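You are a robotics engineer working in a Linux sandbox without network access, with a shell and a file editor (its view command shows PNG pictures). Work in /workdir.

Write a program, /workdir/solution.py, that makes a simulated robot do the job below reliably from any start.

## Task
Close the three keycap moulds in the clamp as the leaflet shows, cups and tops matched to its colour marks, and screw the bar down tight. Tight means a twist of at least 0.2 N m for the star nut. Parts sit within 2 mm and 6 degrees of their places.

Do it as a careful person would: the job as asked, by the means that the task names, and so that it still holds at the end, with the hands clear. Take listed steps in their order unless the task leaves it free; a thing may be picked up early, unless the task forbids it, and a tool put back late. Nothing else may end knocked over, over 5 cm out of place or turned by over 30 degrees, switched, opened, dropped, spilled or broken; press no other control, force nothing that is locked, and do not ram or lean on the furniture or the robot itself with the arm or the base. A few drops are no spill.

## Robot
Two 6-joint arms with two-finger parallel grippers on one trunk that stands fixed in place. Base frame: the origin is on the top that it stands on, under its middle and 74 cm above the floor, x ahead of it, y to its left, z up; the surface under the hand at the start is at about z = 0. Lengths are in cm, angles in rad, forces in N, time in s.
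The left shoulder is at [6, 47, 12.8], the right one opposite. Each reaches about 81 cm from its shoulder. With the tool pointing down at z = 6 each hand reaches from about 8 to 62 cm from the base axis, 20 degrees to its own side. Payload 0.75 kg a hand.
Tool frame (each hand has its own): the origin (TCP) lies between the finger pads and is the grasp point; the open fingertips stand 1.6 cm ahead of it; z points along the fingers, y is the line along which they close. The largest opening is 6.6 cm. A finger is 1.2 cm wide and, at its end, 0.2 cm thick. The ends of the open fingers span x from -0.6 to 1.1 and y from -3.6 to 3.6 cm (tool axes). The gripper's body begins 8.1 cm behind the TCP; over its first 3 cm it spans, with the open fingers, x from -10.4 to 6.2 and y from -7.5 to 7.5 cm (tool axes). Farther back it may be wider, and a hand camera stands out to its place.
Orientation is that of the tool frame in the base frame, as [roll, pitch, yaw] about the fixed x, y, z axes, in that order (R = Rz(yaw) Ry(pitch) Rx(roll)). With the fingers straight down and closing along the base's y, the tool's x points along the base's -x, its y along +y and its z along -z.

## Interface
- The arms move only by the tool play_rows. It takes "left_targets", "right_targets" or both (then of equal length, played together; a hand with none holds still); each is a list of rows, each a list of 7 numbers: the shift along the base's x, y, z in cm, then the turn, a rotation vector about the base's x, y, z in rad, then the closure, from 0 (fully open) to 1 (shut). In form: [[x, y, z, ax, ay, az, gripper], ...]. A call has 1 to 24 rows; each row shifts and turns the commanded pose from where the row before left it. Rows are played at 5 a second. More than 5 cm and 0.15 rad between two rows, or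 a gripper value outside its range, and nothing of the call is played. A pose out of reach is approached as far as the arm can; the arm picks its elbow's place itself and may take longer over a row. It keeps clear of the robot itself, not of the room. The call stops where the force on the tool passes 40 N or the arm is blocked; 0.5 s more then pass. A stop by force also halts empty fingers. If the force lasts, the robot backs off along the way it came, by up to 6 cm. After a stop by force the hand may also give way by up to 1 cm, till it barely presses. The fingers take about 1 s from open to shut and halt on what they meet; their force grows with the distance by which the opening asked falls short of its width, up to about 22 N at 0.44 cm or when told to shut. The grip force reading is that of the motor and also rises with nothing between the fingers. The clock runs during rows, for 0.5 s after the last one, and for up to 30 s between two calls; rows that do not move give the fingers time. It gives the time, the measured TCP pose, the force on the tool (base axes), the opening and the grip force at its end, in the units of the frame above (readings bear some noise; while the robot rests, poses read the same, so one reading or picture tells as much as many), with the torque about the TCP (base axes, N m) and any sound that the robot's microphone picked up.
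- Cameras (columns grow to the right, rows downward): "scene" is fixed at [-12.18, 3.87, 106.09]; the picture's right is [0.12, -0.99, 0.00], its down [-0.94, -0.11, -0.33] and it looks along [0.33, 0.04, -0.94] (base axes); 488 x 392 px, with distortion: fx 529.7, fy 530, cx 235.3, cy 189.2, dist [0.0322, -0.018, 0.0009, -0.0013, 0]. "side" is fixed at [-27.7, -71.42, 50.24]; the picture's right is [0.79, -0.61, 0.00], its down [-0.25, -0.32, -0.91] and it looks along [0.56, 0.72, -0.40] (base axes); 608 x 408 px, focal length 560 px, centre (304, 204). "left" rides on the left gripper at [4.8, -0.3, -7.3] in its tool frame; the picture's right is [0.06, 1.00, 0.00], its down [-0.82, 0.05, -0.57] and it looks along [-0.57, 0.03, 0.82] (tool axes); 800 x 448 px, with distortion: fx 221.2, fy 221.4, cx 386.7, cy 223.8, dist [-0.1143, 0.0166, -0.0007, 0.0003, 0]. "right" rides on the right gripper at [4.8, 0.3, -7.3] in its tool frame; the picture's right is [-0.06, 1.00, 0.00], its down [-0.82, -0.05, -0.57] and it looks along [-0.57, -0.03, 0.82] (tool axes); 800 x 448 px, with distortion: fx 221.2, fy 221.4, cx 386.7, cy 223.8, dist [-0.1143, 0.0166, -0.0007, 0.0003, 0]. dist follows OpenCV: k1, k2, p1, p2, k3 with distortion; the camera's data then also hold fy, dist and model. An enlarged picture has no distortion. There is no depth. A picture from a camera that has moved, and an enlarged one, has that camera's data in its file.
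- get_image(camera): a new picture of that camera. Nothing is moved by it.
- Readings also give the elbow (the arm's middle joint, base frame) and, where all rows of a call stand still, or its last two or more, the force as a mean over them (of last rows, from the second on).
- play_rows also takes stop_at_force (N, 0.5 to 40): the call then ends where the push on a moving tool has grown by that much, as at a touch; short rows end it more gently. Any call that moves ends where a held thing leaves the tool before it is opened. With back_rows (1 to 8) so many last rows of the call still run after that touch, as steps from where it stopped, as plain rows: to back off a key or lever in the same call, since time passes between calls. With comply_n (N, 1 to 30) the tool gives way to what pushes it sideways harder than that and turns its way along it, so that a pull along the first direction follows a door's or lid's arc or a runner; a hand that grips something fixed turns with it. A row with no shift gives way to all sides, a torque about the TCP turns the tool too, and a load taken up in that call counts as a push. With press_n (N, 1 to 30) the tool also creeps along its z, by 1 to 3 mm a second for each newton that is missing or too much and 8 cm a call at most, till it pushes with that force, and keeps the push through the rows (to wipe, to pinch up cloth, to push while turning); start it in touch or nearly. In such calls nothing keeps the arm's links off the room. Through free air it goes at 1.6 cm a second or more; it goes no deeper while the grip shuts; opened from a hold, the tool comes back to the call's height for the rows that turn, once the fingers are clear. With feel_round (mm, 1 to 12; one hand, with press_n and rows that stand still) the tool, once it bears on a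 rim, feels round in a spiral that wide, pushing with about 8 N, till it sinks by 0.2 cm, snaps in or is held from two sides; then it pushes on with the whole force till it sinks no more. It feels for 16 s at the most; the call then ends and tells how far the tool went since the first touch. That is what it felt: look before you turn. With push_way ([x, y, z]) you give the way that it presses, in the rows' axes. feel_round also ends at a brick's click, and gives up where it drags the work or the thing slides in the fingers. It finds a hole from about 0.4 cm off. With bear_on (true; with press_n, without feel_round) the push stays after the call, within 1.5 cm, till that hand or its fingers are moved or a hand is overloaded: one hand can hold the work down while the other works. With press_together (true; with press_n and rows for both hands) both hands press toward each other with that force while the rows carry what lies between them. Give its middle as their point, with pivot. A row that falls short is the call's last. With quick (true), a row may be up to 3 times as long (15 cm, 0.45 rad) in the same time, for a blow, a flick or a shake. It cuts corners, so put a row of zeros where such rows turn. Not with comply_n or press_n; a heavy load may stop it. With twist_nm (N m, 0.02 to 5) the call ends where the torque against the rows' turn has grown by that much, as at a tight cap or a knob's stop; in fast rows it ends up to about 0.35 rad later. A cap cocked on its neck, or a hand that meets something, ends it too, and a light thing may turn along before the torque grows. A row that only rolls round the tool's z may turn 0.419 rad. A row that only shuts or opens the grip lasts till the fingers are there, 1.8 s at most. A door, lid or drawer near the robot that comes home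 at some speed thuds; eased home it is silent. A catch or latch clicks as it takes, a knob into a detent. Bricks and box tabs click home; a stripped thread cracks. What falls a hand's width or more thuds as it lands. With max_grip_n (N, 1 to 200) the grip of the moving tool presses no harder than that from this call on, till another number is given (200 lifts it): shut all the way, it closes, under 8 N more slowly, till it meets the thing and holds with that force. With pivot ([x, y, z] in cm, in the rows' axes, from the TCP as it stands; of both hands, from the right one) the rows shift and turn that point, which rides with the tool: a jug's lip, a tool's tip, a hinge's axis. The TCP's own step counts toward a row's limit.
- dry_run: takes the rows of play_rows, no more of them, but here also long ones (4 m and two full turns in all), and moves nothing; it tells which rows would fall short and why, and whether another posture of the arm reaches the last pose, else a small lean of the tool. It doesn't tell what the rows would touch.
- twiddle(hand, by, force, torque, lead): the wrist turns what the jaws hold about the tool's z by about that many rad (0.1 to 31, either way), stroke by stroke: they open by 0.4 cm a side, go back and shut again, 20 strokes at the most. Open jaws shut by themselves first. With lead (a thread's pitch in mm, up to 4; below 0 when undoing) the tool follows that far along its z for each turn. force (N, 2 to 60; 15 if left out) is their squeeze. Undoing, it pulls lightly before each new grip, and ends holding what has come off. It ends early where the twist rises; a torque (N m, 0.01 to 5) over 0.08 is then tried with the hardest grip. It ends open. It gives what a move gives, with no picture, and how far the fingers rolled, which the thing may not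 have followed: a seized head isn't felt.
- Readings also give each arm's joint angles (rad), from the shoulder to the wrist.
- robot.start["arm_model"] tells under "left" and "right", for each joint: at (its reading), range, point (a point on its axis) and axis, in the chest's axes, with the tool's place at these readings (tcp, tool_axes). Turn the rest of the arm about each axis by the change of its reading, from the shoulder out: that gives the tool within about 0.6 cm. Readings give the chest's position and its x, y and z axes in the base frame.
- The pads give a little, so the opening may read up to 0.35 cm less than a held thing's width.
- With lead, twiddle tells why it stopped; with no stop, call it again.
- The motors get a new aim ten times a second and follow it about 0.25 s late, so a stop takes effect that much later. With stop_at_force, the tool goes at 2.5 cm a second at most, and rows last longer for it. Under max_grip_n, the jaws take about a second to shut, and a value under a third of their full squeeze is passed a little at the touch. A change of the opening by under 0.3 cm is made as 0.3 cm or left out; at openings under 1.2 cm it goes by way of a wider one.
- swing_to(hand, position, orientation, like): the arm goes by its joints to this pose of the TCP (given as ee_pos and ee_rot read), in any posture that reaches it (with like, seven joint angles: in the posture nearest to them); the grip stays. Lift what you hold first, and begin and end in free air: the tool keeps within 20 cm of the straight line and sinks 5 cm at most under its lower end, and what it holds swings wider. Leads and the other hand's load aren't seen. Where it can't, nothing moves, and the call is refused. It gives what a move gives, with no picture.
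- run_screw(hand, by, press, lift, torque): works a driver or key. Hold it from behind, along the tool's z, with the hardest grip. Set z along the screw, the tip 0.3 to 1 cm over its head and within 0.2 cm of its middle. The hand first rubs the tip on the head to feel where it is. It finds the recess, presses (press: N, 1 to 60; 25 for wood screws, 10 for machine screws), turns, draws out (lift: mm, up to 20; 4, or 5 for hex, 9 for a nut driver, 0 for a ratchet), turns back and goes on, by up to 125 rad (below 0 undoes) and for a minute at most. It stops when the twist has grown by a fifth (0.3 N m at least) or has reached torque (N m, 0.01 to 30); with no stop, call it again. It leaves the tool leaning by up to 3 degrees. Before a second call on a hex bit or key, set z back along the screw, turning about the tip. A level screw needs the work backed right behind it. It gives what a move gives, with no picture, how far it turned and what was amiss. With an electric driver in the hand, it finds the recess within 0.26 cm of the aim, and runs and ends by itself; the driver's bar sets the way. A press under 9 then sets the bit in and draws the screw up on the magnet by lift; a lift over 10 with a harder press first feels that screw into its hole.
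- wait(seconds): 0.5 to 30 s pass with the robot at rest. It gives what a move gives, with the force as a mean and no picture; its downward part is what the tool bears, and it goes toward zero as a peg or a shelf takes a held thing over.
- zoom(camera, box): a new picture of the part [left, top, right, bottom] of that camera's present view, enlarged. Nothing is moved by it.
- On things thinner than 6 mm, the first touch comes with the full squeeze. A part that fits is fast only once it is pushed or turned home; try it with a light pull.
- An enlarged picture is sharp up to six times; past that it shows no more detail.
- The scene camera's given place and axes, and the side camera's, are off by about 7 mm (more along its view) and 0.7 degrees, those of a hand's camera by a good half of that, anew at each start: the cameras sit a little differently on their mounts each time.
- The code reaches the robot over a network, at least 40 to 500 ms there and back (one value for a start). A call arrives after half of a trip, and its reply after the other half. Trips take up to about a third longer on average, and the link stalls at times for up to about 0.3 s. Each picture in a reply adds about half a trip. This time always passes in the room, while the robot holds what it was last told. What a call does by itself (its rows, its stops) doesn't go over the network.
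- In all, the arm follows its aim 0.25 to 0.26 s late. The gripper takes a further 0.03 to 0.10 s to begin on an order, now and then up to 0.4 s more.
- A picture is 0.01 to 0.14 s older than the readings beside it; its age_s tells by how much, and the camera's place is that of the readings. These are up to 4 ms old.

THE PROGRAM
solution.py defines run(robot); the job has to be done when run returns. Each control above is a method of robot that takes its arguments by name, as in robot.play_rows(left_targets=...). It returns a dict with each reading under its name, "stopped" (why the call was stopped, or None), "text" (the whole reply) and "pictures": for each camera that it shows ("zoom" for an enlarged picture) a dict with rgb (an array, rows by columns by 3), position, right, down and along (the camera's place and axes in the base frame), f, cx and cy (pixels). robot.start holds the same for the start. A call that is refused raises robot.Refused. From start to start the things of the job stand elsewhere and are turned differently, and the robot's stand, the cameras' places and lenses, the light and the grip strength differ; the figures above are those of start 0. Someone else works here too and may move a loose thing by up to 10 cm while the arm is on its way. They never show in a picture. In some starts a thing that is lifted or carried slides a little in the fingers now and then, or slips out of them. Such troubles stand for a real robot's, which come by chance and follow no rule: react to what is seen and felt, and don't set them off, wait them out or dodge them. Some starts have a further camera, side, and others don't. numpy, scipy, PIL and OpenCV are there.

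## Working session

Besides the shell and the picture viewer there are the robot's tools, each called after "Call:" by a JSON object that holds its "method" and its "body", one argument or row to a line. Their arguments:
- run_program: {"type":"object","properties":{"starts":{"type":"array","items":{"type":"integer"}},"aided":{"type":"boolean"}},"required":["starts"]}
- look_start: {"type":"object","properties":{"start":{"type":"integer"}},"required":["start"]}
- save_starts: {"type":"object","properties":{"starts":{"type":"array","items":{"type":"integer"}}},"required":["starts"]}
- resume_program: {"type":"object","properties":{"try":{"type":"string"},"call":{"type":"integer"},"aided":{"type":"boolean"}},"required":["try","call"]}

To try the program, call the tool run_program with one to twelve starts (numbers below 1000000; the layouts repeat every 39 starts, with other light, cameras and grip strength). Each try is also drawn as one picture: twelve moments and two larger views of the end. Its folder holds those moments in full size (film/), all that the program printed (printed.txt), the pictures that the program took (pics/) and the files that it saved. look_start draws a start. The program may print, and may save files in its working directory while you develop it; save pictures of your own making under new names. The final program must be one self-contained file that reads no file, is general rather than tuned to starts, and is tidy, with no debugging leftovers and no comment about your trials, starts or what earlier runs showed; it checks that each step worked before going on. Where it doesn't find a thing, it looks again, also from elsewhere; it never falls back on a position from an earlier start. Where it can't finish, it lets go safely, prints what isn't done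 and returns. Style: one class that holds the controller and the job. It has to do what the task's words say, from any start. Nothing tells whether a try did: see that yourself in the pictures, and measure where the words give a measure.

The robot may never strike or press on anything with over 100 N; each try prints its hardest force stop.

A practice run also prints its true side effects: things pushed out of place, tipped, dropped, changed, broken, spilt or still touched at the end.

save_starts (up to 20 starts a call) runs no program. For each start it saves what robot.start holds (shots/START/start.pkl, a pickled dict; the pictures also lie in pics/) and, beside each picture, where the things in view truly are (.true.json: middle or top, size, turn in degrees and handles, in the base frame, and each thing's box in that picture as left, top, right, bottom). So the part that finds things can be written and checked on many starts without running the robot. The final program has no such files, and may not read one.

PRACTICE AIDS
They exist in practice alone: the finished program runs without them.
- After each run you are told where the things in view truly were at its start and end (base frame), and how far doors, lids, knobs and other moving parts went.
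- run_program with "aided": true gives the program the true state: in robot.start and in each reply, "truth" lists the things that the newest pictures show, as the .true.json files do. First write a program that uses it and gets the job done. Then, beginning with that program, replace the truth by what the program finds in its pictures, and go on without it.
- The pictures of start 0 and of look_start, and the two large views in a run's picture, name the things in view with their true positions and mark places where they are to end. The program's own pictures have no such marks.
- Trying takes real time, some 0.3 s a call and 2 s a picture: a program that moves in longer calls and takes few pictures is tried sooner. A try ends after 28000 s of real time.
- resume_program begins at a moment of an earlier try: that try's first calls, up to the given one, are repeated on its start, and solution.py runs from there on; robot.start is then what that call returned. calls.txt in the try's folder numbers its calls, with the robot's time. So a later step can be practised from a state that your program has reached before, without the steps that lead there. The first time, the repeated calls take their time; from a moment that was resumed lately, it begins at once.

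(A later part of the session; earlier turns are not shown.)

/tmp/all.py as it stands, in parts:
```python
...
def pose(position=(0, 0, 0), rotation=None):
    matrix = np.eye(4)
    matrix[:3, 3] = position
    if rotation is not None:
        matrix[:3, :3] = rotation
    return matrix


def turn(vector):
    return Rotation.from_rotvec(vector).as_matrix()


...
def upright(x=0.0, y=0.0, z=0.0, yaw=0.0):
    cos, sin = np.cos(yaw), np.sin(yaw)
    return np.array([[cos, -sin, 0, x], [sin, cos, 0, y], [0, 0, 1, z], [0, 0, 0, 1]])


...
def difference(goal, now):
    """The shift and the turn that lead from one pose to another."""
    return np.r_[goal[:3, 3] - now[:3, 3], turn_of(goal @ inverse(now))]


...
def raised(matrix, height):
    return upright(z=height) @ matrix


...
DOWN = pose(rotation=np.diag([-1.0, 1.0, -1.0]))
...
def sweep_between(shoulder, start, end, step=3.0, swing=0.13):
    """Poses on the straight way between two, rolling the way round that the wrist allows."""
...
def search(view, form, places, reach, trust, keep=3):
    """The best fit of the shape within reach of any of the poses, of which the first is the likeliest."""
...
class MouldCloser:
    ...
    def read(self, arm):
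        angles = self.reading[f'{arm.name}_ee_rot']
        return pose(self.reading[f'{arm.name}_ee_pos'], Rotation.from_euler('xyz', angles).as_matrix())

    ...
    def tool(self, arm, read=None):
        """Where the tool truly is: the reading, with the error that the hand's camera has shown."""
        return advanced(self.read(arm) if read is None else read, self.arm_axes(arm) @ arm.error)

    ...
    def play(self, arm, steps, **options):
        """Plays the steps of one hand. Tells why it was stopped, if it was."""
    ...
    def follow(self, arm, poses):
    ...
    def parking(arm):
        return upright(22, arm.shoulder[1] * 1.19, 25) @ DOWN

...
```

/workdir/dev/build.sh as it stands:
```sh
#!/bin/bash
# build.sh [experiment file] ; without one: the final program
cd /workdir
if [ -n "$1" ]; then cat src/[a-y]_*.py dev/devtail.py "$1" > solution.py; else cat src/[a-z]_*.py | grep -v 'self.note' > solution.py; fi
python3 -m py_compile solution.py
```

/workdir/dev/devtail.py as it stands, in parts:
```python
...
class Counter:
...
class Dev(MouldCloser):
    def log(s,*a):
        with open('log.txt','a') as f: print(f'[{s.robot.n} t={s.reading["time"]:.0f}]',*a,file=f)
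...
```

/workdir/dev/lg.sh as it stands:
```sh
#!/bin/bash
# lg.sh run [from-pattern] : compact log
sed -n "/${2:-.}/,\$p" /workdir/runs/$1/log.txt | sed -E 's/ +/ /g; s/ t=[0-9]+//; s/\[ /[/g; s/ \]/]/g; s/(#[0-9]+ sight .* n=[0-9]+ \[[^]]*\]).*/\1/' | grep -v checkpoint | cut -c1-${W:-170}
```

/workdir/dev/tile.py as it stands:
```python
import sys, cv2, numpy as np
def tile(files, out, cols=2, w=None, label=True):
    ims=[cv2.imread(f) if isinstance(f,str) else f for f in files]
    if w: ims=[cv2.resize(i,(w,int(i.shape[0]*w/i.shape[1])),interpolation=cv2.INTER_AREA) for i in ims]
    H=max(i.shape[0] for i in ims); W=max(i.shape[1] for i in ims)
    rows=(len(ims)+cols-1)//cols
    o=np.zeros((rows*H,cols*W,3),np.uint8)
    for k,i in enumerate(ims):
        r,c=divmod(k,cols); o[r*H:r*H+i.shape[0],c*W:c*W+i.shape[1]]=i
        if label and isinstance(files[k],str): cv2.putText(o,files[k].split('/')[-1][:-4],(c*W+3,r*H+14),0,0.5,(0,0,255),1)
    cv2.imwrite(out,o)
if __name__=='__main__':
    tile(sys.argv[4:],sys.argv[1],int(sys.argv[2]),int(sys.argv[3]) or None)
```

```bash
cd /workdir; rm -f dev/t.png; python3 dev/tile.py dev/t.png 2 800 runs/041_start49/ov/144_*.jpg runs/041_start49/ov/151_*.jpg runs/041_start50/ov/123_*.jpg runs/041_start50/ov/137_*.jpg; W=150 dev/lg.sh 041_start49 "hovering 0 .0. 0.1 -29" | head -14
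```

```text
(no output)
```

View /workdir/dev/t.png

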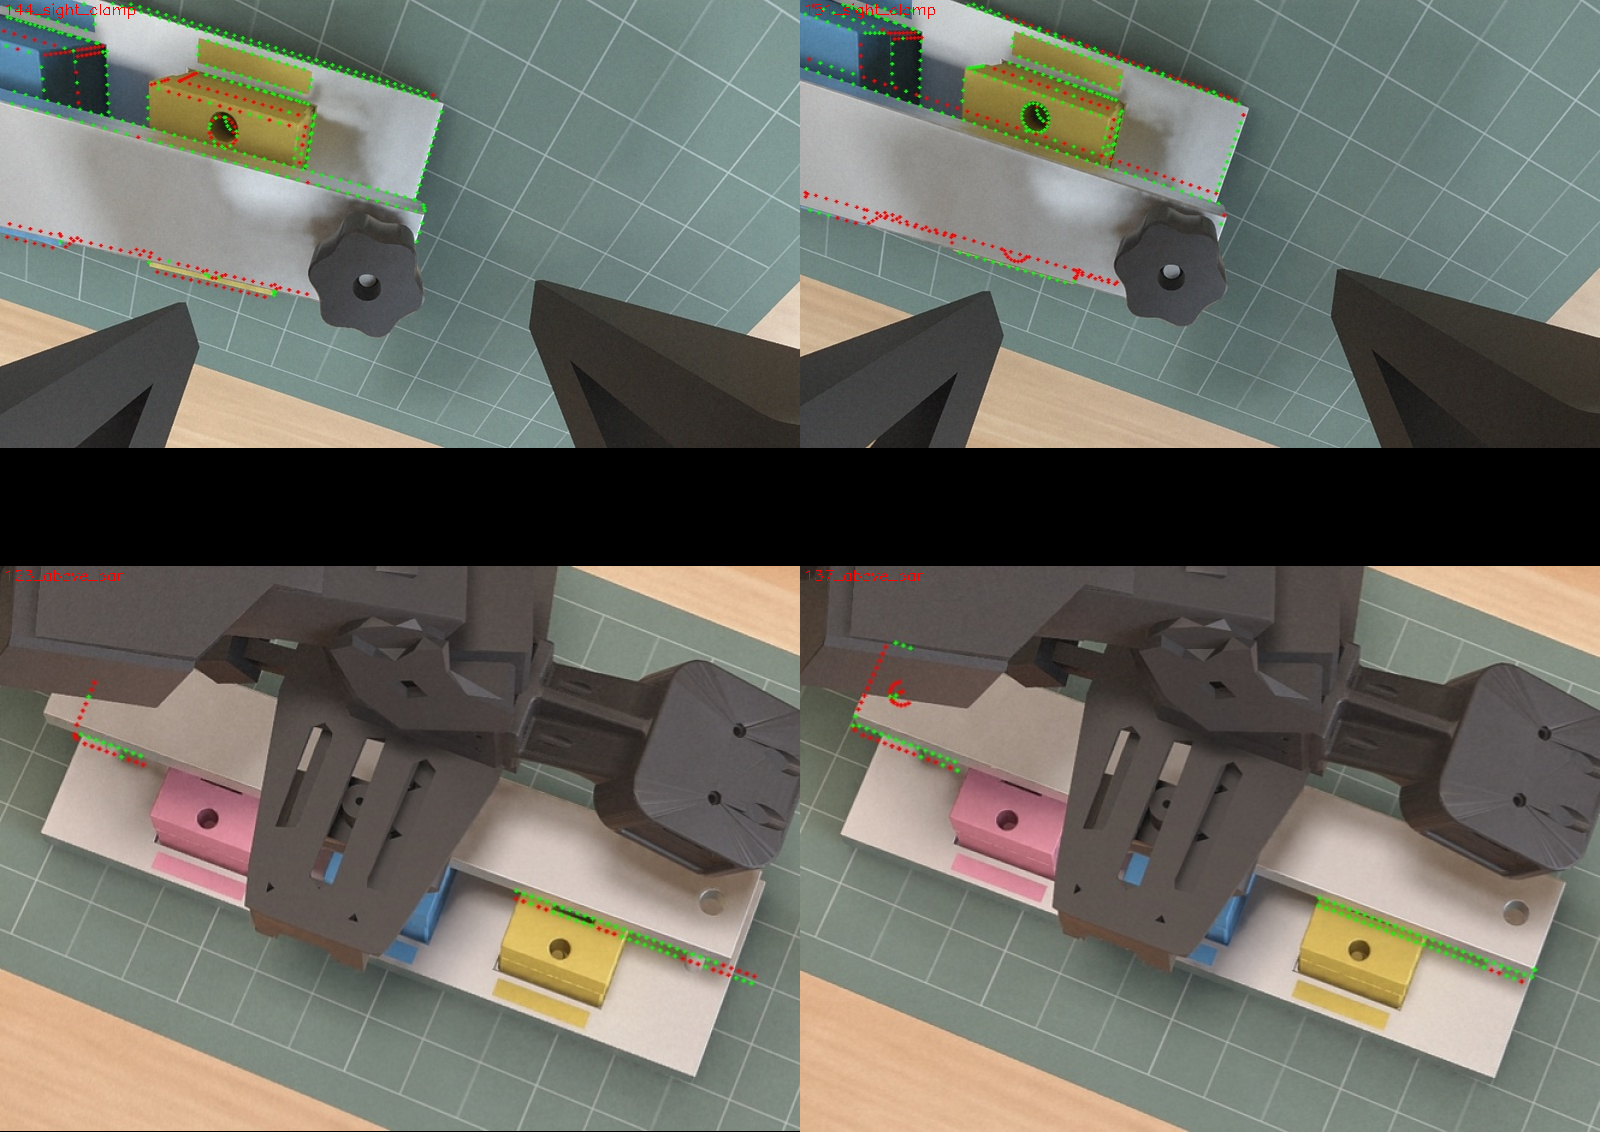

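```bash
cd /workdir; grep -l feel_round dev/*.py dev/old/* src_old*/* 2>/dev/null; W=175 dev/lg.sh 041_start50 "PLAN bar" | sed '/SEATED bar/q' | grep -v -E "above clamp" | awk 'NR>45' | head -75
```

```text
dev/x4.py
[572] lower [-1. 1.1 -0.5 0.4 0.1 0.1] [0. 0.6 10.3 0.27 -0.08 0.08]
[575] PLAN bar 1.0450714443447409 ('left', 0, False)
[579] #127 sight bar [30.1 13.8 0.09 0.02 -0.18 89.82] q=0.95 n=190 [0.26 2.3 1.02 0.89 1.64 0.11]
[584] #128 sight bar [30.07 13.78 -0.03 -0.06 -0.15 90.] q=0.96 n=178 [0.23 2.28 0.62 0.64 1.6 0.11]
[590] at grip [0.5 -0.1 0.3 -0.3 0.1 -0.4] [-0.5 -0.9 -3.7 -0.05 -0.08 0.07]
[591] gap 2.94 33.3
[594] #129 hold bar [30.1 13.73 2.71 0.5 -0.79 90.32] q=0.95 n=244 [0.08 0.64 0.42 0.29 0.28 0.06] [-2. -0.2 1.7 -0. 0.4 -0.1]
[598] #130 hold bar [24.5 6.85 8.76 -1.11 -1.09 92.07] q=0.84 n=244 [0.1 0.68 0.46 0.33 0.28 0.06] [-0.7 -0.1 -0.5 -0. 0.5 -0.]
[598] #131 sight clamp [20.13 7.3 -0.24 0.26 0.56 92.4] q=0.77 n=402 [0.42 0.2 0.56 0.35 0.53 0.24]
[603] #132 hold bar [20.19 7.25 7.98 -1.4 0.18 92.71] q=0.81 n=245 [0.1 0.67 0.47 0.34 0.28 0.06] [0. -0.1 0.1 -0. -0.1 -0.]
[603] #133 sight clamp [20.25 7.36 0.2 0.02 -0.11 92.19] q=0.84 n=245 [0.15 0.47 0.51 0.32 0.35 0.14]
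[607] #135 above bar [20.12 7.39 7.72 -1.37 0.52 92.78] q=0.57 n=111 [0.45 0.54 1.86 0.64 0.29 0.16] [0.12 0.03 -0.07 -0. 0.16 0.05]
[613] hovering 0 [0.4 0.1 -29.5 -0.1 -0.1 -0.2] [1.4 -1.9 -4.1 -0.05 -0.1 0.09] 0.5
[614] lower [-0.4 1.3 -27.5 0.5 0.2 -0.2] [0.1 -0.9 1.2 0.06 0.04 0.1]
[615] lower [0.1 0.7 -25.9 0.4 0.2 -0.2] [0. 0.1 0.1 0.05 0.04 0.11]
[616] lower [-0. 0.9 -23.5 0.2 0. 0.2] [-1.5 1.2 2.2 -0.03 -0.04 0.08]
[617] lower [-0. 0.9 -23.5 0.2 0. 0.2] [-0.6 1.1 7. 0.19 0.03 -0.09]
[618] lower [-0.2 1.2 -23.4 0.3 0. 0.2] [-0.3 0.3 10.2 0.27 0.09 -0.06]
[622] #137 above bar [20.26 7.19 7. -0.21 0.18 91.92] q=0.61 n=121 [0.16 0.42 0.2 0.33 0.28 0.12] [-0.03 0.01 -0. 0. -0.01 -0.1]
[625] hovering 1 [0.3 -0. -28.7 -0.1 -0.1 0.1] [1.2 -4.9 -4.6 -0.08 -0.01 -0.01] 0.5
[626] lower [-0.2 1.8 -26. 0.5 0.2 -0.] [0.2 -1. 0.5 0.02 0.05 -0.04]
[627] lower [-0.2 1. -24.3 0.1 0. -0.] [1.6 -0.6 0.7 0.04 0.04 0.]
[628] lower [-0.2 1.2 -24.1 0.4 0.1 -0.] [0.9 -0.7 9.9 0.17 0.04 0.14]
[632] #139 above bar [20.26 7.29 7. -0.35 0.23 92.2] q=0.59 n=122 [0.17 0.37 0.2 0.33 0.28 0.13] [0.07 0.01 -0. 0.01 0. 0.]
[642] hovering 2 [0.1 -0.6 -29.9 -0. 0. -0.1] [-0.4 0.9 -0.2 -0.09 -0.03 -0.01] 0.5
[643] lower [0.2 -0.3 -27.3 -0. 0. -0.2] [0.9 -0.8 1. 0.08 0.03 -0.01]
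[644] lower [0.4 -0.5 -23.7 0.1 -0.1 -0.2] [-0.8 -1.9 4.2 0.16 0.02 0.14]
[645] lower [0.4 0.2 -21.5 0.4 -0.1 -0.2] [-0.4 -0.8 3.4 -0.06 0.06 0.14]
[646] lower [0.6 -0.2 -18.6 0.3 -0.1 -0.1] [0.1 0.9 4. 0.01 0.04 0.13]
[647] lower [0.7 -0.4 -14.7 -0. -0.2 0.1] [-1. 1.5 4.1 0.01 0.07 0.11]
[648] lower [0.5 -0.6 -13.8 -0.1 -0.2 0.2] [-0.3 2.2 9.3 0.19 0.1 0.17]
[656] hovering 3 [-0.2 -0.5 -28.6 0.3 0. -0.] [1.9 -4.6 -2.3 0.22 0.11 0.26] 0.5
[657] lower [-0.3 0.3 -24.1 0.2 0.3 0.2] [-1.7 1.3 1.2 0.3 0.08 0.22]
[658] lower [-0.3 0.4 -21.7 0.3 0.3 0.2] [-3.4 4.7 3.2 0.18 0.04 0.14]
[659] lower [-0.3 0.4 -21.6 0.3 0.3 0.2] [-3.3 4.4 8.4 0.25 0.1 0.09]
[663] #141 above bar [20.22 7.2 7. -0.51 0.03 91.94] q=0.56 n=118 [0.2 0.39 0.2 0.33 0.28 0.13] [-0.08 0.06 0. 0. -0.01 -0.03]
[670] #142 hold bar [29.97 14.03 1.95 0.97 1.18 91.41] q=0.94 n=242 [0.09 0.66 0.42 0.28 0.28 0.06] [0.1 1.3 1.7 0. -0.4 -1.]
[673] lower [-2.1 1.8 -12. 0.4 0.4 0.2] [3.7 -6.6 -3.6 0.02 0.09 -0.02]
[674] lower [-1.2 1.3 -10.2 0.2 0.2 -0.2] [-0.2 0.3 0.1 0.04 -0.01 -0.04]
[675] lower [-0.7 0.7 -8.1 0. 0.1 -0.2] [0.4 -0.4 0.8 0.04 0. 0.03]
[676] lower [-0.3 0.3 -3.6 -0. 0.1 -0.1] [0.7 -1.3 0.4 0.1 0.03 0.06]
[677] lower [0.3 -0.3 -0. 0.1 0.1 -0.1] [0.7 -0.9 2.4 0.17 -0.01 0.07]
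[678] lower [0.2 -0. 0.3 0.2 0.2 -0.1] [-0.7 1.6 9.1 0.18 0.02 0.04]
[681] PLAN bar 0.8914942290495931 ('left', 0, False)
[684] #143 sight bar [30.13 14.21 0.12 0.1 -0.27 89.62] q=0.96 n=188 [0.26 2.27 1.01 0.88 1.64 0.11]
[690] #144 sight bar [30.06 14.15 -0.08 0. -0.13 89.77] q=0.96 n=179 [0.24 2.26 0.62 0.63 1.61 0.11]
[694] at grip [0.6 0.3 0.9 -0. -0.1 0.3] [1.1 -0.7 1.9 0.05 0.08 -0.08]
[695] gap 2.94 33.2
[698] #145 hold bar [29.97 14.07 2.63 0.21 -0.04 89.64] q=0.90 n=241 [0.09 0.93 0.44 0.31 0.28 0.06] [-0.9 -0.5 0.5 -0. -0. 0.]
[702] #146 hold bar [24.58 7.34 8.79 -0.41 -0.34 93.01] q=0.82 n=245 [0.11 0.7 0.47 0.34 0.28 0.07] [-1.3 -0.3 0.3 -0. 0.3 -0.1]
[702] #147 sight clamp [20.21 7.25 -0.18 -0.09 0.47 92.33] q=0.76 n=370 [0.43 0.2 0.48 0.35 0.54 0.26]
[707] #148 hold bar [20.36 7.45 8. -0.21 -0.45 92.8] q=0.83 n=244 [0.1 0.65 0.48 0.34 0.28 0.07] [-0.1 -0. 0.2 -0. -0.1 -0.]
[707] #149 sight clamp [20.22 7.34 0.19 0.01 -0.16 92.2] q=0.89 n=229 [0.15 0.49 0.51 0.32 0.33 0.13]
[711] #151 above bar [20.29 7.58 7.72 -0.16 -0.22 92.85] q=0.54 n=128 [0.45 0.55 1.85 0.65 0.28 0.16] [0.1 0.03 -0.08 -0. 0.07 0.01]
[714] hovering 0 [-0.1 0.2 -31.3 0. -0.1 -0.1] [1.1 -4.5 -3.6 -0.03 0.01 0.08] -1.0
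[715] lower [-1.9 0.9 -29.6 0.2 0. -0.2] [0.3 -1.2 -0.3 0.09 0.03 0.09]
[716] lower [-1.6 0.5 -28. 0.1 0. -0.1] [-0.1 -0.8 0.5 0. 0.07 -0.03]
[717] lower [-1.4 -0.1 -26.4 0.1 0. -0.1] [0.7 -0.5 1. 0.05 0.05 0.01]
[718] lower [-1.5 0.1 -24.9 0.2 0. -0.1] [1.5 0.2 1. 0.06 0.03 -0.06]
[719] lower [-1.2 0. -23.6 0.3 0. -0.2] [0.7 -1.2 1.1 0.17 0.05 -0.04]
[720] lower [-1.1 0. -23.1 0.4 0.1 -0.1] [1.4 -0.9 11. 0.35 0.1 -0.05]
[724] #153 above bar [20.28 7.34 7. -0.34 0.25 92.09] q=0.58 n=128 [0.16 0.4 0.2 0.33 0.28 0.12] [0.03 0.03 -0. 0. -0.03 -0.23]
[727] hovering 1 [0.3 -0.1 -29.2 -0. -0.1 0.2] [-2.8 5.8 -1.6 0.05 0.07 -0.06] -1.0
[728] lower [0.2 2.1 -26.2 0.2 0.2 0.2] [0.4 -0.4 0.7 0.03 0.01 -0.04]
[729] lower [0.4 1.3 -24.3 0.1 0.2 0.2] [0.4 -2. 0. 0.02 0.05 0.03]
[730] lower [0.4 1.4 -23.9 0.2 0.3 0.2] [1.5 -3.2 7.6 0.24 0.07 0.05]
[734] #155 above bar [20.18 7.1 7. -0.38 -0.07 92.04] q=0.58 n=124 [0.17 0.51 0.2 0.33 0.28 0.13] [-0.07 0. 0. 0.01 -0. 0.]
[737] hovering 2 [0.3 -0.6 -31.1 -0.1 0.1 -0.] [-3.1 5.4 -2.1 -0.04 0.03 -0.05] -1.0
[738] lower [-0.9 2.2 -28.9 0.5 0.4 -0.] [-0.5 -0.4 0.4 0.05 0.03 0.07]
[739] lower [-0.6 1.5 -26.9 0.5 0.4 -0.1] [0.2 0.9 -0.1 0.01 0.02 0.02]
[740] lower [-0.3 1.3 -24.4 0.1 0.3 -0.1] [-0.7 -0.7 0.1 0. 0.01 0.]
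[741] lower [-0.3 1.1 -24. 0.2 0.3 -0.1] [0.9 -3.2 5. 0.15 0.07 0.04]
[742] lower [-0.4 1.1 -23.9 0.3 0. -0.1] [0.3 -0.8 7.9 0.27 0.04 0.01]
[746] #157 above bar [20.25 7.25 7. -0.25 0.25 92.25] q=0.56 n=128 [0.17 0.39 0.2 0.33 0.28 0.13] [0.06 -0. -0. 0. -0.01 -0.07]
[750] hovering 3 [-0.3 0.1 -28.6 -0.1 -0.2 0.] [-1.9 6.2 -2.5 -0.08 0.04 -0.09] -1.0
```

```bash
cd /workdir; for r in 43 44 45 46 47 48 49 50 51 52 53; do echo "== $r"; W=130 dev/lg.sh 041_start$r "PLAN bar" | sed '/SEATED bar/q' | grep -E "hovering|lower|PLAN" | sed -E 's/[][]/ /g' | awk '{ if ($2=="hovering") printf("\n  H%s:",$3); else if ($2=="PLAN") printf("\n PLAN"); else printf(" %s(%.0f)",$5,$11)}'; echo; done; cat dev/x4.py | tail -30
```

```text
== 43

 PLAN
  H0: -25.8(-1) -23.3(1) -22.3(6) -17.3(1) -13.2(2) -9.2(0) -4.3(1) -0.8(2) 1.1(9)
== 44

 PLAN
  H0: -25.9(4) -25.2(2) -22.5(2) -19.1(1) -15.3(0) -11.8(0) -7.7(0) -6.6(2) -3.6(4) -2.5(4) -2.5(5) -2.4(4) -2.(10)
== 45

 PLAN
  H0: -25.9(2) -21.6(2) -17.(1) -13.4(0) -9.7(2) -6.4(1) -3.4(3) -2.1(8)
== 46

 PLAN
  H0: -26.7(1) -24.2(1) -22.2(1) -19.(1) -13.3(1) -10.4(0) -5.7(1) -3.8(5) -3.8(11)
== 47

 PLAN
  H0: -25.(1) -24.5(0) -24.5(4) -24.3(10)
  H1: -29.(1) -27.2(1) -22.9(2) -18.8(-0) -16.3(0) -12.8(1) -9.6(1) -5.4(3) -2.5(3) -2.1(5) -1.7(6) 0.2(6) -0.2(14)
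== 48

 PLAN
  H0: -27.5(0) -24.6(-2) -21.3(1) -17.6(1) -13.3(1) -10.3(2) -5.4(-0) -2.(1) -1.1(6) -1.(10)
== 49

 PLAN
 PLAN
  H0: -25.7(1) -25.7(-3) -25.7(-2) -24.8(-0) -18.1(-0) -14.5(-1) -14.(-1) -8.9(1) -6.3(0) -5.4(5) -5.3(13)
== 50

 PLAN
  H0: -25.4(1) -23.(4) -23.(8)
  H1: -29.7(1) -27.4(-1) -23.6(1) -21.2(3) -19.3(3) -17.7(2) -14.3(4) -14.3(8)
  H2: -28.4(1) -26.2(1) -23.5(1) -21.7(5) -19.6(6) -16.8(5) -14.(8)
  H3: -27.9(1) -25.2(1) -22.(2) -18.5(3) -15.5(3) -14.(7) -10.3(2) -5.8(0) -1.8(1) -0.7(2) -0.5(10)
 PLAN
  H0: -27.5(1) -25.9(0) -23.5(2) -23.5(7) -23.4(10)
  H1: -26.(0) -24.3(1) -24.1(10)
  H2: -27.3(1) -23.7(4) -21.5(3) -18.6(4) -14.7(4) -13.8(9)
  H3: -24.1(1) -21.7(3) -21.6(8) -12.(-4) -10.2(0) -8.1(1) -3.6(0) -0.(2) 0.3(9)
 PLAN
  H0: -29.6(-0) -28.(0) -26.4(1) -24.9(1) -23.6(1) -23.1(11)
  H1: -26.2(1) -24.3(0) -23.9(8)
  H2: -28.9(0) -26.9(-0) -24.4(0) -24.(5) -23.9(8)
  H3: -26.7(0) -25.7(-2) -25.1(-2) -24.1(10) -12.9(0) -10.4(0) -7.5(1) -4.3(2) -0.7(2) 0.4(7)
 PLAN
  H0: -25.(1) -23.2(4) -20.(2) -16.8(2) -13.(4) -8.8(2) -6.1(3) -3.8(2) -3.2(5) -3.2(6) -3.2(13)
== 51

 PLAN
  H0: -25.9(1) -23.7(2) -22.8(4) -19.9(2) -14.8(0) -10.5(1) -5.6(0) -2.7(3) -1.6(7) -1.1(10)
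== 52

 PLAN
  H0: -28.5(0) -26.3(1) -23.4(6) -20.5(3) -17.5(1) -15.(4) -13.8(6) -13.8(12)
  H1: -24.5(1) -21.7(1) -18.1(2) -15.8(3) -13.9(6) -13.9(8)
  H2: -29.6(1) -27.1(1) -24.3(1) -23.(1) -20.(2) -16.5(1) -14.3(4) -14.1(6) -14.1(8)
  H3: -30.3(0) -27.6(-2) -23.1(-0) -21.2(1) -18.4(2) -14.8(0) -13.8(8) -12.9(0) -9.9(1) -7.2(2) -5.(3) -4.8(7) -4.7(8)
 PLAN
  H0: -26.4(0) -24.7(0) -21.1(-1) -16.8(0) -14.1(0) -10.(1) -5.2(1) -1.5(-2) -0.4(9)
== 53

 PLAN
  H0: -27.2(0) -25.3(1) -21.5(-0) -17.2(1) -13.8(0) -10.8(1) -7.1(0) -3.8(3) -1.7(4) -0.4(10)
def run(robot):
    s=Dev.restore(Counter(robot),'/workdir/runs/019_start0/ck_cup6.0.pkl'); s.robot.n=118
    arm=s.arms[0]; part=s.cups[2]
    seat=s.seat_of(part); held=s.tool(arm)@arm.hold; yaw=yaw_of(held)-yaw_of(seat)
    goal=seat@upright(yaw=yaw-wrap(yaw,np.pi))@inverse(arm.hold)
    print(s.err(arm,goal),s.force(arm)); t=s.reading['time']
    r=s.play(arm,[np.zeros(6)]*3,press_n=8,feel_round=6); print(r,s.reading['time']-t,s.err(arm,goal),s.force(arm)); print(s.reading['text'][:700])
    s.play(arm,[np.zeros(6)]*3); print(s.err(arm,goal),s.force(arm))
    part.place=s.tool(arm)@arm.hold; arm.load=None; part.seated=True
    s.set_gap(arm,6.0); print('opened',s.err(arm,goal),s.force(arm))
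    s.nudge(arm,np.r_[0,0,4,0,0,0]); s.verify(arm,part); s.checkpoint('cups'); print(open('log.txt').read())
```

```bash
cd /workdir; cat > dev/x23.py <<'E'
def run(robot):
    s=Dev(Counter(robot))
    print(robot.start['arm_model']['left'])
    out=[]
    for arm in s.arms:
        start=s.tool(arm)
        back = upright(min(start[0, 3], 28), start[1, 3], 25) @ DOWN
        s.follow(arm, sweep_between(arm.shoulder, start, back) + sweep_between(arm.shoulder, back, s.parking(arm)))
        s.play(arm,[np.zeros(6)]*2)
    print(s.reading['text'])
    arm=s.arms[1]
    def dry(goal):
        now=s.read(arm)
        ps=sweep_between(arm.shoulder,now,raised(goal,12),100,1.5)+[goal]
        rows=[[*map(float,difference(b,a).round(3)),0.3] for a,b in zip([now]+ps,ps)]
        return s.robot.dry_run(**{f'{arm.name}_targets':rows})
    k=0
    for head in (0.9,):
      for rl in (0,1.3,-1.3,2.6):
        for d in (13,15,16,17,18,20,22):
            goal=upright(*(arm.shoulder[:2]+d*np.array([np.cos(head),np.sin(head)])),2.0,head+rl)@DOWN
            r=dry(goal)
            if k==0: print(r)
            k+=1
            print(head,rl,d,r['text'][:260])
E
dev/build.sh dev/x23.py
```

```text
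(no output)
```

Call:
{"method": "run_program", "body": {
  "starts": [0]
}}

```text
start 0: the program ran to its end; ended at 23 s after 32 calls; force stops 0; side effects: none; picture: runs/042_start0/film.png
truly, at the start (base frame, cm): mould clamp middle [22.4, 1.2, 3.5], turned -83.0 degrees; mould cup middle [14.8, 19.9, 1.4], turned 65.0 degrees; mould cup middle [25.2, 21.3, 1.4], turned 45.0 degrees; mould cup middle [30.7, 34.8, 1.4], turned 29.0 degrees; stem core middle [8.3, -0.5, 1.2], turned 116.0 degrees; stem core middle [6.0, 11.1, 1.2], turned 48.0 degrees; stem core middle [13.4, -16.3, 1.2], turned 111.0 degrees; mould top middle [13.9, -25.1, 0.8], turned -84.0 degrees; mould top middle [39.1, -17.4, 0.8], turned -39.0 degrees; mould top middle [23.4, -16.9, 0.8], turned -98.0 degrees; pressure bar middle [32.6, 6.7, 0.5], turned -92.0 degrees; star nut middle [12.1, 8.0, 0.7], turned 99.0 degrees; star nut middle [43.6, -30.4, 0.7], turned -6.0 degrees; mould leaflet middle [47.8, 19.9, 13.3], turned -94.0 degrees; green t-shirt middle [69.6, -30.0, 0.2], its own corners (two of the hem, then the upper outer ends) [[87.9, -16.5, 0.2], [87.8, -43.4, 0.5], [60.9, -50.9, 0.3], [60.9, -9.1, 0.3]], the middle of its top edge [53.6, -30.0, 0.2], 100% lying open; volume knob middle [34.2, 45.1, 0.8], turned -90.0 degrees
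truly, at the end (base frame, cm): mould clamp middle [22.4, 1.2, 3.5], turned -83.0 degrees; mould cup middle [14.8, 19.9, 1.4], turned 65.0 degrees; mould cup middle [25.2, 21.3, 1.4], turned 45.0 degrees; mould cup middle [30.7, 34.8, 1.4], turned 29.0 degrees; stem core middle [8.3, -0.5, 1.2], turned 116.0 degrees; stem core middle [6.0, 11.1, 1.2], turned 48.0 degrees; stem core middle [13.4, -16.3, 1.2], turned 111.0 degrees; mould top middle [13.9, -25.1, 0.8], turned -84.0 degrees; mould top middle [39.1, -17.4, 0.8], turned -39.0 degrees; mould top middle [23.4, -16.9, 0.8], turned -98.0 degrees; pressure bar middle [32.6, 6.7, 0.5], turned -92.0 degrees; star nut middle [12.1, 8.0, 0.7], turned 99.0 degrees; star nut middle [43.6, -30.4, 0.7], turned -6.0 degrees; pad switch middle [19.8, 54.7, 0.8], turned -91.0 degrees; pad switch middle [24.6, 54.7, 0.8], turned -84.0 degrees; pad switch middle [19.8, 59.5, 0.8], turned -96.0 degrees
: the arm would meet the robot's body; short by 5.4 cm and 0.0 rad; no clear posture reaches the last pose from here; it does with the tool turned by [-0.524, 0.087, 0.0] rad about the base axes)
0.9 1.3 17 right hand would fall short: row 3 (row 3: the arm would meet the robot's body; short by 3.5 cm and 0.0 rad; no clear posture reaches the last pose from here; it does with the tool turned by [-0.262, 0.035, 0.0] rad about the base axes)
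0.9 1.3 18 right hand would fall short: row 3 (row 3: the arm would meet the robot's body; short by 1.4 cm and 0.0 rad; no clear posture reaches the last pose from here; it does with the tool turned by [-0.209, -0.157, 0.0] rad about the base axes)
0.9 1.3 20 every row is in reach
0.9 1.3 22 every row is in reach
0.9 -1.3 13 right hand would fall short: row 2 (row 2: the arm would meet the robot's body; short by 7.7 cm and 0.0 rad; no clear posture reaches the last pose from here)
0.9 -1.3 15 right hand would fall short: row 2 (row 2: the arm would meet the robot's body; short by 7.7 cm and 0.0 rad; no clear posture reaches the last pose from here)
0.9 -1.3 16 right hand would fall short: row 2 (row 2: the arm would meet the robot's body; short by 5.7 cm and 0.0 rad; no clear posture reaches the last pose from here; it does with the tool turned by [-0.489, 0.209, 0.0] rad about the base axes)
0.9 -1.3 17 right hand would fall short: row 2 (row 2: the arm would meet the robot's body; short by 3.2 cm and 0.0 rad; no clear posture reaches the last pose from here; it does with the tool turned by [-0.244, 0.105, 0.0] rad about the base axes)
0.9 -1.3 18 every row is in reach
0.9 -1.3 20 every row is in reach
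0.9 -1.3 22 every row is in reach
0.9 2.6 13 right hand would fall short: row 4 (row 4: the arm would meet the robot's body; short by 7.4 cm and 0.0 rad; no clear posture reaches the last pose from here)
0.9 2.6 15 right hand would fall short: row 4 (row 4: the arm would meet the robot's body; short by 3.4 cm and 0.0 rad; no clear posture reaches the last pose from here; it does with the tool turned by [-0.244, 0.105, 0.0] rad about the base axes)
0.9 2.6 16 right hand would fall short: row 4 (row 4: the arm would meet the robot's body; short by 1.4 cm and 0.0 rad; no clear posture reaches the last pose from here; it does with the tool turned by [-0.244, -0.087, 0.0] rad about the base axes)
0.9 2.6 17 every row is in reach
0.9 2.6 18 every row is in reach
0.9 2.6 20 every row is in reach
0.9 2.6 22 every row is in reach
```

```bash
cd /workdir; head -c 3500 runs/042_start0/printed.txt; cat > dev/x23.py <<'E'
def run(robot):
    import re
    s=Dev(Counter(robot))
    for arm in s.arms:
        start=s.tool(arm)
        back = upright(min(start[0, 3], 28), start[1, 3], 25) @ DOWN
        s.follow(arm, sweep_between(arm.shoulder, start, back) + sweep_between(arm.shoulder, back, s.parking(arm)))
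        s.play(arm,[np.zeros(6)]*2)
    res=[]
    for arm,sg in ((s.arms[1],1),(s.arms[0],-1)):
     for head in ((0.0,0.5,0.9,1.5) if sg>0 else (-0.9,)):
      for z,lean in ((2,0),(7,0),(12,0),(20,0),(2,0.35),(2,-0.35)):
        line=[]
        for rl in np.linspace(-2.8,2.8,9):
            now=s.read(arm)
            goals=[upright(*(arm.shoulder[:2]+d*np.array([np.cos(head),np.sin(head)])),z,head+rl)@DOWN@pose(rotation=turn((0,lean,0))) for d in range(28,9,-1)]
            ps=sweep_between(arm.shoulder,now,goals[0],100,1.5)+goals[1:]
            rows=[[*map(float,difference(b,a).round(3)),0.3] for a,b in zip([now]+ps,ps)][:24]
            t=s.robot.dry_run(**{f'{arm.name}_targets':rows})['text']
            m=re.search(r'\(row (\d+): ([^;]*);',t)
            if m:
                k=int(m.group(1))-1-(len(ps)-len(goals)); line.append(f'{28-k+1:3d}'+('b' if 'body' in m.group(2) else '?'))
                res.append((arm.name,head,z,lean,rl,28-k+1,m.group(2)))
            else: line.append('  ok')
        s.log(arm.name,head,z,lean,*line)
    print(set(r[-1] for r in res)); pickle.dump(res,open('near.pkl','wb'))
E
dev/build.sh dev/x23.py
```

```text
{'at': [0.9437, 0.4749, 0.0, 0.93532, 0.00035, 1.75615, 0.93532], 'range': [[-3.05433, 3.05433], [-1.81514, 1.22173], [0.0, 0.0], [0.03491, 3.10669], [-3.05433, 3.05433], [-1.8326, 2.19911], [-3.05433, 3.05433]], 'point': [[6.0, 47.0, -4.8], [6.0, 47.0, 0.0], [6.0, 47.0, 0.0], [17.16, 31.61, 23.96], [28.74, 15.62, 27.16], [34.54, 7.63, 28.76], [34.38, 7.84, 18.29]], 'axis': [[0.0, 0.0, -1.0], [0.8097, 0.5869, 0.0], [0.0, 0.0, 0.0], [0.8097, 0.5869, 0.0], [-0.5793, 0.7993, -0.1599], [0.8097, 0.5868, -0.0004], [0.0148, -0.0198, 0.9997]], 'slides': [False, False, False, False, False, False, False], 'tcp': [34.25, 8.02, 8.79],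 'tool_axes': [[-0.9999, 0.0075, 0.0142], [0.0078, 0.9998, 0.0197], [-0.014, 0.0198, -0.9997]]}
time: 11.3
left_ee_pos: [21.84, 55.6, 25.61]
left_ee_rot: [-3.115, -0.002, 3.142]
left_wrist_force: [-2.1, -2.0, -3.6]
left_mean force: [-2.32, -2.2, -2.85]
left_ft_torque: [-0.03, 0.08, 0.05]
left_finger_gap: 6.59
left_finger_force: 0.1
left_joint angles: [-0.52, -0.578, 0.0, 2.002, 0.021, 1.731, -0.517]
left_elbow: [-3.92, 41.29, 41.18]
right_ee_pos: [21.76, -55.68, 25.14]
right_ee_rot: [3.124, 0.0, 3.138]
right_wrist_force: [-1.7, 2.2, -3.4]
right_mean force: [-2.04, 2.46, -3.16]
right_ft_torque: [-0.05, 0.07, -0.1]
right_finger_gap: 6.59
right_finger_force: 0.1
right_joint angles: [-0.52, -0.585, 0.0, 2.021, 0.014, 1.712, -0.515]
right_elbow: [-3.98, -41.3, 41.08]
right joints allow a turn about the tool's z of: [3.491, -2.443]
chest position: [0.0, -0.0, 12.8]
chest axes: [[1.0, 0.0, 0.0], [0.0, 1.0, 0.0], [0.0, 0.0, 1.0]]
{'stopped': None, 'text': "right hand would fall short: row 2 (row 2: the arm would meet the robot's body; short by 2.0 cm and 0.0 rad; no clear posture reaches the last pose from here; it does with the tool turned by [-0.209, 0.157, 0.0] rad about the base axes)", 'right hand would fall short': "row 2 (row 2: the arm would meet the robot's body; short by 2.0 cm and 0.0 rad; no clear posture reaches the last pose from here; it does with the tool turned by [-0.209, 0.157, 0.0] rad about the base axes)", 'pictures': {}}
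0.9 0 13 right hand would fall short: row 2 (row 2: the arm would meet the robot's body; short by 2.0 cm and 0.0 rad; no clear posture reaches the last pose from here; it does with the tool turned by [-0.209, 0.157, 0.0] rad about the base axes)
0.9 0 15 every row is in reach
0.9 0 16 every row is in reach
0.9 0 17 every row is in reach
0.9 0 18 every row is in reach
0.9 0 20 every row is in reach
0.9 0 22 every row is in reach
0.9 1.3 13 right hand would fall short: row 3 (row 3: the arm would meet the robot's body; short by 7.5 cm and 0.0 rad; no clear posture reaches the last pose from here)
0.9 1.3 15 right hand would fall short: row 3 (row 3: the arm would meet the robot's body; short by 7.4 cm and 0.0 rad; no clear posture reaches the last pose from here)
0.9 1.3 16 right hand would fall short: row 3 (row 3: the arm would meet the robot's body; short by 5.4 cm and 0.0 rad; no clear posture reaches the last pose from here; it does with the tool turned by [-0.524, 0.087, 0.0] rad about the base axes)
0.9 1.3 17 right hand would fall short: row 3 (row 3: the arm would meet the robot's body; short by 3.5 cm and 0.0 rad; no clear posture reaches the last pose from here; it does with the tool turned by [-0.262, 0.035, 0.0] rad about the base axes)
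0.9 1.3 18 right hand would fall short: row 3 (row 3: the arm would meet the robot's body; short by 1.4 cm and 0.0 rad; no clear posture reach
```

Call:
{"method": "run_program", "body": {
  "starts": [0]
}}

```text
start 0: the program ran to its end; ended at 118 s after 274 calls; force stops 0; side effects: none; picture: runs/043_start0/film.png
truly, at the start (base frame, cm): mould clamp middle [22.4, 1.2, 3.5], turned -83.0 degrees; mould cup middle [14.8, 19.9, 1.4], turned 65.0 degrees; mould cup middle [25.2, 21.3, 1.4], turned 45.0 degrees; mould cup middle [30.7, 34.8, 1.4], turned 29.0 degrees; stem core middle [8.3, -0.5, 1.2], turned 116.0 degrees; stem core middle [6.0, 11.1, 1.2], turned 48.0 degrees; stem core middle [13.4, -16.3, 1.2], turned 111.0 degrees; mould top middle [13.9, -25.1, 0.8], turned -84.0 degrees; mould top middle [39.1, -17.4, 0.8], turned -39.0 degrees; mould top middle [23.4, -16.9, 0.8], turned -98.0 degrees; pressure bar middle [32.6, 6.7, 0.5], turned -92.0 degrees; star nut middle [12.1, 8.0, 0.7], turned 99.0 degrees; star nut middle [43.6, -30.4, 0.7], turned -6.0 degrees; mould leaflet middle [47.8, 19.9, 13.3], turned -94.0 degrees; green t-shirt middle [69.6, -30.0, 0.2], its own corners (two of the hem, then the upper outer ends) [[87.9, -16.5, 0.2], [87.8, -43.4, 0.5], [60.9, -50.9, 0.3], [60.9, -9.1, 0.3]], the middle of its top edge [53.6, -30.0, 0.2], 100% lying open; volume knob middle [34.2, 45.1, 0.8], turned -90.0 degrees
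truly, at the end (base frame, cm): mould clamp middle [22.4, 1.2, 3.5], turned -83.0 degrees; mould cup middle [14.8, 19.9, 1.4], turned 65.0 degrees; mould cup middle [25.2, 21.3, 1.4], turned 45.0 degrees; mould cup middle [30.7, 34.8, 1.4], turned 29.0 degrees; stem core middle [8.3, -0.5, 1.2], turned 116.0 degrees; stem core middle [6.0, 11.1, 1.2], turned 48.0 degrees; stem core middle [13.4, -16.3, 1.2], turned 111.0 degrees; mould top middle [13.9, -25.1, 0.8], turned -84.0 degrees; mould top middle [39.1, -17.4, 0.8], turned -39.0 degrees; mould top middle [23.4, -16.9, 0.8], turned -98.0 degrees; pressure bar middle [32.6, 6.7, 0.5], turned -92.0 degrees; star nut middle [12.1, 8.0, 0.7], turned 99.0 degrees; star nut middle [43.6, -30.4, 0.7], turned -6.0 degrees; pad switch middle [19.8, 54.7, 0.8], turned -91.0 degrees; pad switch middle [24.6, 54.7, 0.8], turned -84.0 degrees; pad switch middle [19.8, 59.5, 0.8], turned -96.0 degrees
{"the arm would meet the robot's body"}
```

```bash
cd /workdir; cut -d']' -f2 runs/043_start0/log.txt
```

```text
 right 0.0 2 0  15b  17b  17b  17b  14b  17b  18b  18b  15b
 right 0.0 7 0  13b  15b  15b  15b  12b  15b  16b  16b  13b
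 right 0.0 12 0   ok   ok   ok   ok   ok   ok   ok   ok   ok
 right 0.0 20 0   ok   ok   ok   ok   ok   ok   ok   ok   ok
 right 0.0 2 0.35  24b  18b  17b  16b  12b  16b  17b  18b  24b
 right 0.0 2 -0.35  13b  16b  18b  18b  20b  18b  18b  17b  13b
 right 0.5 2 0  15b  18b  18b  17b  14b  18b  18b  18b  15b
 right 0.5 7 0  14b  16b  17b  15b  13b  16b  16b  16b  13b
 right 0.5 12 0   ok   ok   ok   ok   ok   ok   ok   ok   ok
 right 0.5 20 0   ok   ok   ok   ok   ok   ok   ok   ok   ok
 right 0.5 2 0.35  24b  19b  18b  15b  12b  16b  18b  19b  24b
 right 0.5 2 -0.35  13b  17b  18b  19b  21b  19b  18b  17b  13b
 right 0.9 2 0  14b  18b  18b  18b  14b  17b  18b  18b  15b
 right 0.9 7 0  13b  16b  16b  15b  13b  15b  16b  16b  14b
 right 0.9 12 0   ok   ok   ok   ok   ok   ok   ok   ok   ok
 right 0.9 20 0   ok   ok   ok   ok   ok   ok   ok   ok   ok
 right 0.9 2 0.35  24b  19b  18b  16b  12b  15b  18b  19b  24b
 right 0.9 2 -0.35  12b  16b  18b  19b  21b  19b  18b  17b  13b
 right 1.5 2 0  15b  18b  18b  16b  14b  18b  17b  17b  15b
 right 1.5 7 0  14b  16b  16b  14b  13b  16b  16b  15b  13b
 right 1.5 12 0   ok   ok   ok   ok   ok   ok   ok   ok   ok
 right 1.5 20 0   ok   ok   ok   ok   ok   ok   ok   ok   ok
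 right 1.5 2 0.35  23b  18b  17b  15b  12b  16b  17b  19b  25b
 right 1.5 2 -0.35  14b  17b  19b  18b  20b  19b  17b  16b  13b
 left -0.9 2 0  15b  18b  18b  17b  14b  18b  18b  18b  15b
 left -0.9 7 0  14b  16b  17b  15b  13b  16b  16b  16b  13b
 left -0.9 12 0   ok   ok   ok   ok   ok   ok   ok   ok   ok
 left -0.9 20 0   ok   ok   ok   ok   ok   ok   ok   ok   ok
 left -0.9 2 0.35  24b  19b  18b  15b  13b  16b  18b  19b  25b
 left -0.9 2 -0.35  14b  17b  18b  19b  21b  19b  18b  16b  12b
```

```bash
cd /workdir; grep -h -o "stopped stopped.*" runs/041_start*/log.txt | cut -c1-200 | sed -E 's/row [0-9]+//' | cut -c1-150 | head -30; grep -c stopped runs/041_start*/log.txt | tr '\n' ' '; W=150 dev/lg.sh 041_start52 "SCREW" | grep -v -E "^\S+ #[0-9]+ nut" | head -60
```

```text
stopped stopped in  (right hand): the held thing left the tool; the commanded pose is now the measured one 0.0 [-4.7  -9.9  -3.1   0.1   0.    0.03]
stopped stopped in  (left hand): the torque grew by the amount asked; the commanded pose is now the measured one 2.62 [ 1.1  -0.1  -0.6   0.04  0.01 -
stopped stopped in  (left hand): the torque grew by the amount asked; the commanded pose is now the measured one 2.69 [ 1.8   0.2   0.4  -0.02 -0.02 -
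runs/041_start43/log.txt:0 runs/041_start44/log.txt:0 runs/041_start45/log.txt:0 runs/041_start46/log.txt:0 runs/041_start47/log.txt:0 runs/041_start48/log.txt:0 runs/041_start49/log.txt:1 runs/041_start50/log.txt:0 runs/041_start51/log.txt:1 runs/041_start52/log.txt:0 runs/041_start53/log.txt:1 runs/041_start54/log.txt:0 [787] SCREW right 2.6 -2.6
[791] #170 sight clamp [25.81 -0.19 0.05 0.06 -0.4 91.45] q=0.74 n=499 [0.18 0.21 0.46 0.34 0.16 0.13]
[794] #172 sight clamp [25.72 -0.24 0.01 0.23 0.17 91.69] q=0.72 n=520 [0.17 0.19 0.43 0.31 0.18 0.12]
[802] shut [-1.9 -1. -1.2 -0.1 0.2 -0.1] 2.7 [-0.1 -0.1 0.9 0.1 -0.16 0.02]
[803] spun -2.6247991867305935 2.74 [-2.9 -4.9 -4.3 -0.01 0.14 0.13]
[806] #174 sight clamp [25.51 -0.33 -0.01 -0.08 -0.01 90.22] q=0.70 n=519 [0.16 0.19 0.44 0.31 0.21 0.12]
[813] shut [0.4 0.5 1.4 -0.1 0.1 0.2] 2.7 [-2.4 -4. 0.8 -0.09 -0.19 -0.04]
[814] spun -2.615315062873865 2.74 [-2.5 -2.6 -0.1 0.07 -0.13 0.11]
[817] #176 sight clamp [25.49 -0.32 -0.04 -0.14 0.04 90.19] q=0.73 n=458 [0.19 0.21 0.41 0.31 0.21 0.14]
[824] shut [-0.3 -0.4 0.9 0.1 0.3 -0.1] 2.69 [-0.8 -4. 0.3 0. -0.03 0.06]
[825] spun -2.616632804275473 2.74 [-1.8 -4.1 0. 0.01 -0.05 0.11]
[828] #178 sight clamp [25.48 -0.3 0.02 0.04 0.05 90.29] q=0.75 n=488 [0.17 0.19 0.41 0.31 0.19 0.12]
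[835] shut [0. 0.2 0.9 0.1 -0.1 -0.] 2.69 [0.4 -1.1 0.4 -0.07 0.05 0.]
[836] spun -2.620794185278694 2.69 [0.1 -3.8 -0.2 0.02 -0.04 0.1]
[839] #180 sight clamp [25.48 -0.3 -0.01 -0.09 0.05 90.25] q=0.75 n=481 [0.17 0.21 0.4 0.31 0.2 0.12]
[846] shut [1.4 1.1 0.7 0.5 -0. -0.5] 2.62 [0.4 0.7 0.6 0.01 0.21 0.02]
[847] spun -2.6227845380527186 2.7 [1.4 -1.5 -0.4 0.04 -0.03 0.13]
[850] #182 sight clamp [25.48 -0.3 0.01 -0.29 -0.39 90.27] q=0.75 n=489 [0.16 0.21 0.41 0.3 0.19 0.12]
[854] shut [0.1 0.2 0.7 -0. 0. -0.5] 2.62 [-0.3 -0.1 3.7 -0.2 -0.22 0.01]
[855] spun -2.6239150367871864 2.67 [-3.3 -9.5 2.1 -0.01 0.01 0.14]
[858] #184 sight clamp [24.31 -0.89 0.09 0.22 0.46 90.32] q=0.35 n=571 [0.21 0.23 0.77 0.43 0.34 0.16]
[858] #185 sight clamp [23.25 2.52 -0.37 1.94 2.23 77.89] q=0.46 n=321 [0.46 0.42 0.87 0.64 0.4 0.39]
[858] MISHAP the clamp is not where it was
[874] #186 discover clamp [22.92 -1.34 0.55 -0.31 -1.43 77.2] q=0.69 n=1407 [0.62 0.52 1.95 0.39 0.26 0.13]
[874] leaflet [39.21 20.5 0. -0. -0. -93.96]
[874] SCREW right 2.6 -2.6
[880] #187 sight clamp [22.87 -1.52 0. -0.23 -0.1 77.29] q=0.73 n=386 [0.24 0.21 0.45 0.33 0.21 0.15]
[883] #189 sight clamp [22.79 -1.49 0.02 0. 0.01 77.36] q=0.72 n=387 [0.24 0.21 0.44 0.31 0.21 0.16]
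[884] SCREW left 2.6 -2.6
[892] #191 sight clamp [22.77 -3.24 -0.02 -0.37 -0.54 77.2] q=0.69 n=170 [0.44 0.36 0.74 0.36 0.2 0.3]
[894] #193 sight clamp [22.63 -3.22 -0.02 -0.04 0.04 77.21] q=0.75 n=206 [0.27 0.28 0.62 0.35 0.18 0.21]
[902] shut [-0.6 -0.7 1.5 -0.1 -0.1 -0.4] 2.67 [-1.1 0. 1. -0.05 -0.04 0.06]
[903] spun -2.582897366455006 2.66 [-0.4 1.1 0.1 -0.24 0.13 0.08]
[906] #195 sight clamp [22.69 -3.2 -0. -0.03 0.09 77.29] q=0.71 n=189 [0.31 0.28 0.64 0.37 0.18 0.23]
[913] shut [-0.3 -0. 0. 0. -0.2 -0.2] 2.69 [2.4 -6. -0.4 0.05 0. -0.03]
[914] spun -2.5845399141359255 2.67 [2.2 -4.6 -0.6 -0.18 0.15 0.12]
[917] #197 sight clamp [22.64 -3.19 0.03 -0.11 0.09 77.55] q=0.69 n=191 [0.31 0.29 0.62 0.35 0.18 0.23]
[924] shut [-0.5 0.4 0. -0.1 -0.2 -0.1] 2.69 [-0.6 1.6 0.9 0.08 0.1 0.09]
[925] spun -2.590403507509744 2.69 [-1. 4.4 -0.4 -0.23 0.12 0.07]
[928] #199 sight clamp [22.64 -3.17 0.04 -0.04 0.17 77.47] q=0.75 n=192 [0.31 0.29 0.64 0.36 0.19 0.22]
[930] shut [-0.1 -0. -0.9 -0.4 -0.1 -0.3] 2.69 [1.7 -1.4 -0.1 -0.14 0.03 -0.02]
[931] spun -2.587059716609975 2.69 [1.6 -3.3 0.5 -0.24 0.19 0.06]
[934] #201 sight clamp [22.62 -3.14 0. -0.19 0.04 78.01] q=0.72 n=191 [0.31 0.29 0.61 0.34 0.18 0.23]
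[941] shut [-0.3 -1.2 -1.4 0.2 -0.2 -0.4] 2.7 [2.6 -3.9 0.3 -0.08 -0.03 0.11]
[942] spun -2.585384312829177 2.7 [2.5 -5. 0.2 -0.23 0.14 0.11]
[945] #203 sight clamp [22.58 -3.1 0.01 0.03 -0.02 78.] q=0.75 n=198 [0.29 0.28 0.59 0.35 0.17 0.22]
[951] shut [-0.4 -0. -0.8 0.4 0. -0.2] 2.69 [3. -5.3 -0.1 -0.05 -0.11 0.06]
[952] spun -2.583862866122794 2.69 [0.8 -3.5 -0.1 -0.17 0.08 0.13]
[955] #205 sight clamp [22.53 -3.05 -0.01 0.05 -0.06 78.57] q=0.71 n=186 [0.32 0.28 0.62 0.35 0.18 0.23]
[956] SCREW left 2.6 -2.6
[960] #207 sight clamp [22.46 -3.05 -0.07 -0.18 -0.74 78.55] q=0.68 n=226 [0.27 0.29 0.63 0.36 0.17 0.21]
[963] #209 sight clamp [22.35 -3.1 0.06 0.25 0.73 78.51] q=0.74 n=223 [0.28 0.3 0.56 0.35 0.16 0.21]
[969] shut [-0.5 0.3 -0.1 0.1 -0.1 -0.] 2.69 [-1.7 1.8 -3.6 -0.2 -0.15 -0.09]
[972] #211 sight clamp [22.6 -3.08 0.11 0.1 0.49 78.87] q=0.63 n=200 [0.36 0.28 0.63 0.38 0.24 0.24]
[972] firm 0.36 0.35035629355344694 2.69 [-1.9 1.5 3. 0.21 0.35 0.09] 2.258613134735267
[974] #213 sight clamp [22.6 -3.03 -0.15 -0.42 -0.64 78.52] q=0.71 n=288 [0.26 0.27 0.61 0.39 0.21 0.19]
[974] firm 0.36 0.3528063701882151 2.69 [0. 0.2 -0.1 0.3 0.26 0.07] 1.8901262756492372
[976] #215 sight clamp [22.56 -3.06 0.05 -0.34 -0.5 78.68] q=0.67 n=394 [0.25 0.2 0.4 0.33 0.24 0.18]
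[976] firm 0.36 0.3585565130423403 2.69 [-2.2 2.4 0. 0.25 0.21 0.08] 1.5309832000456538
[978] #217 sight clamp [22.5 -3.09 -0.01 -0.18 -0.55 78.39] q=0.67 n=519 [0.14 0.19 0.35 0.29 0.21 0.12]
```

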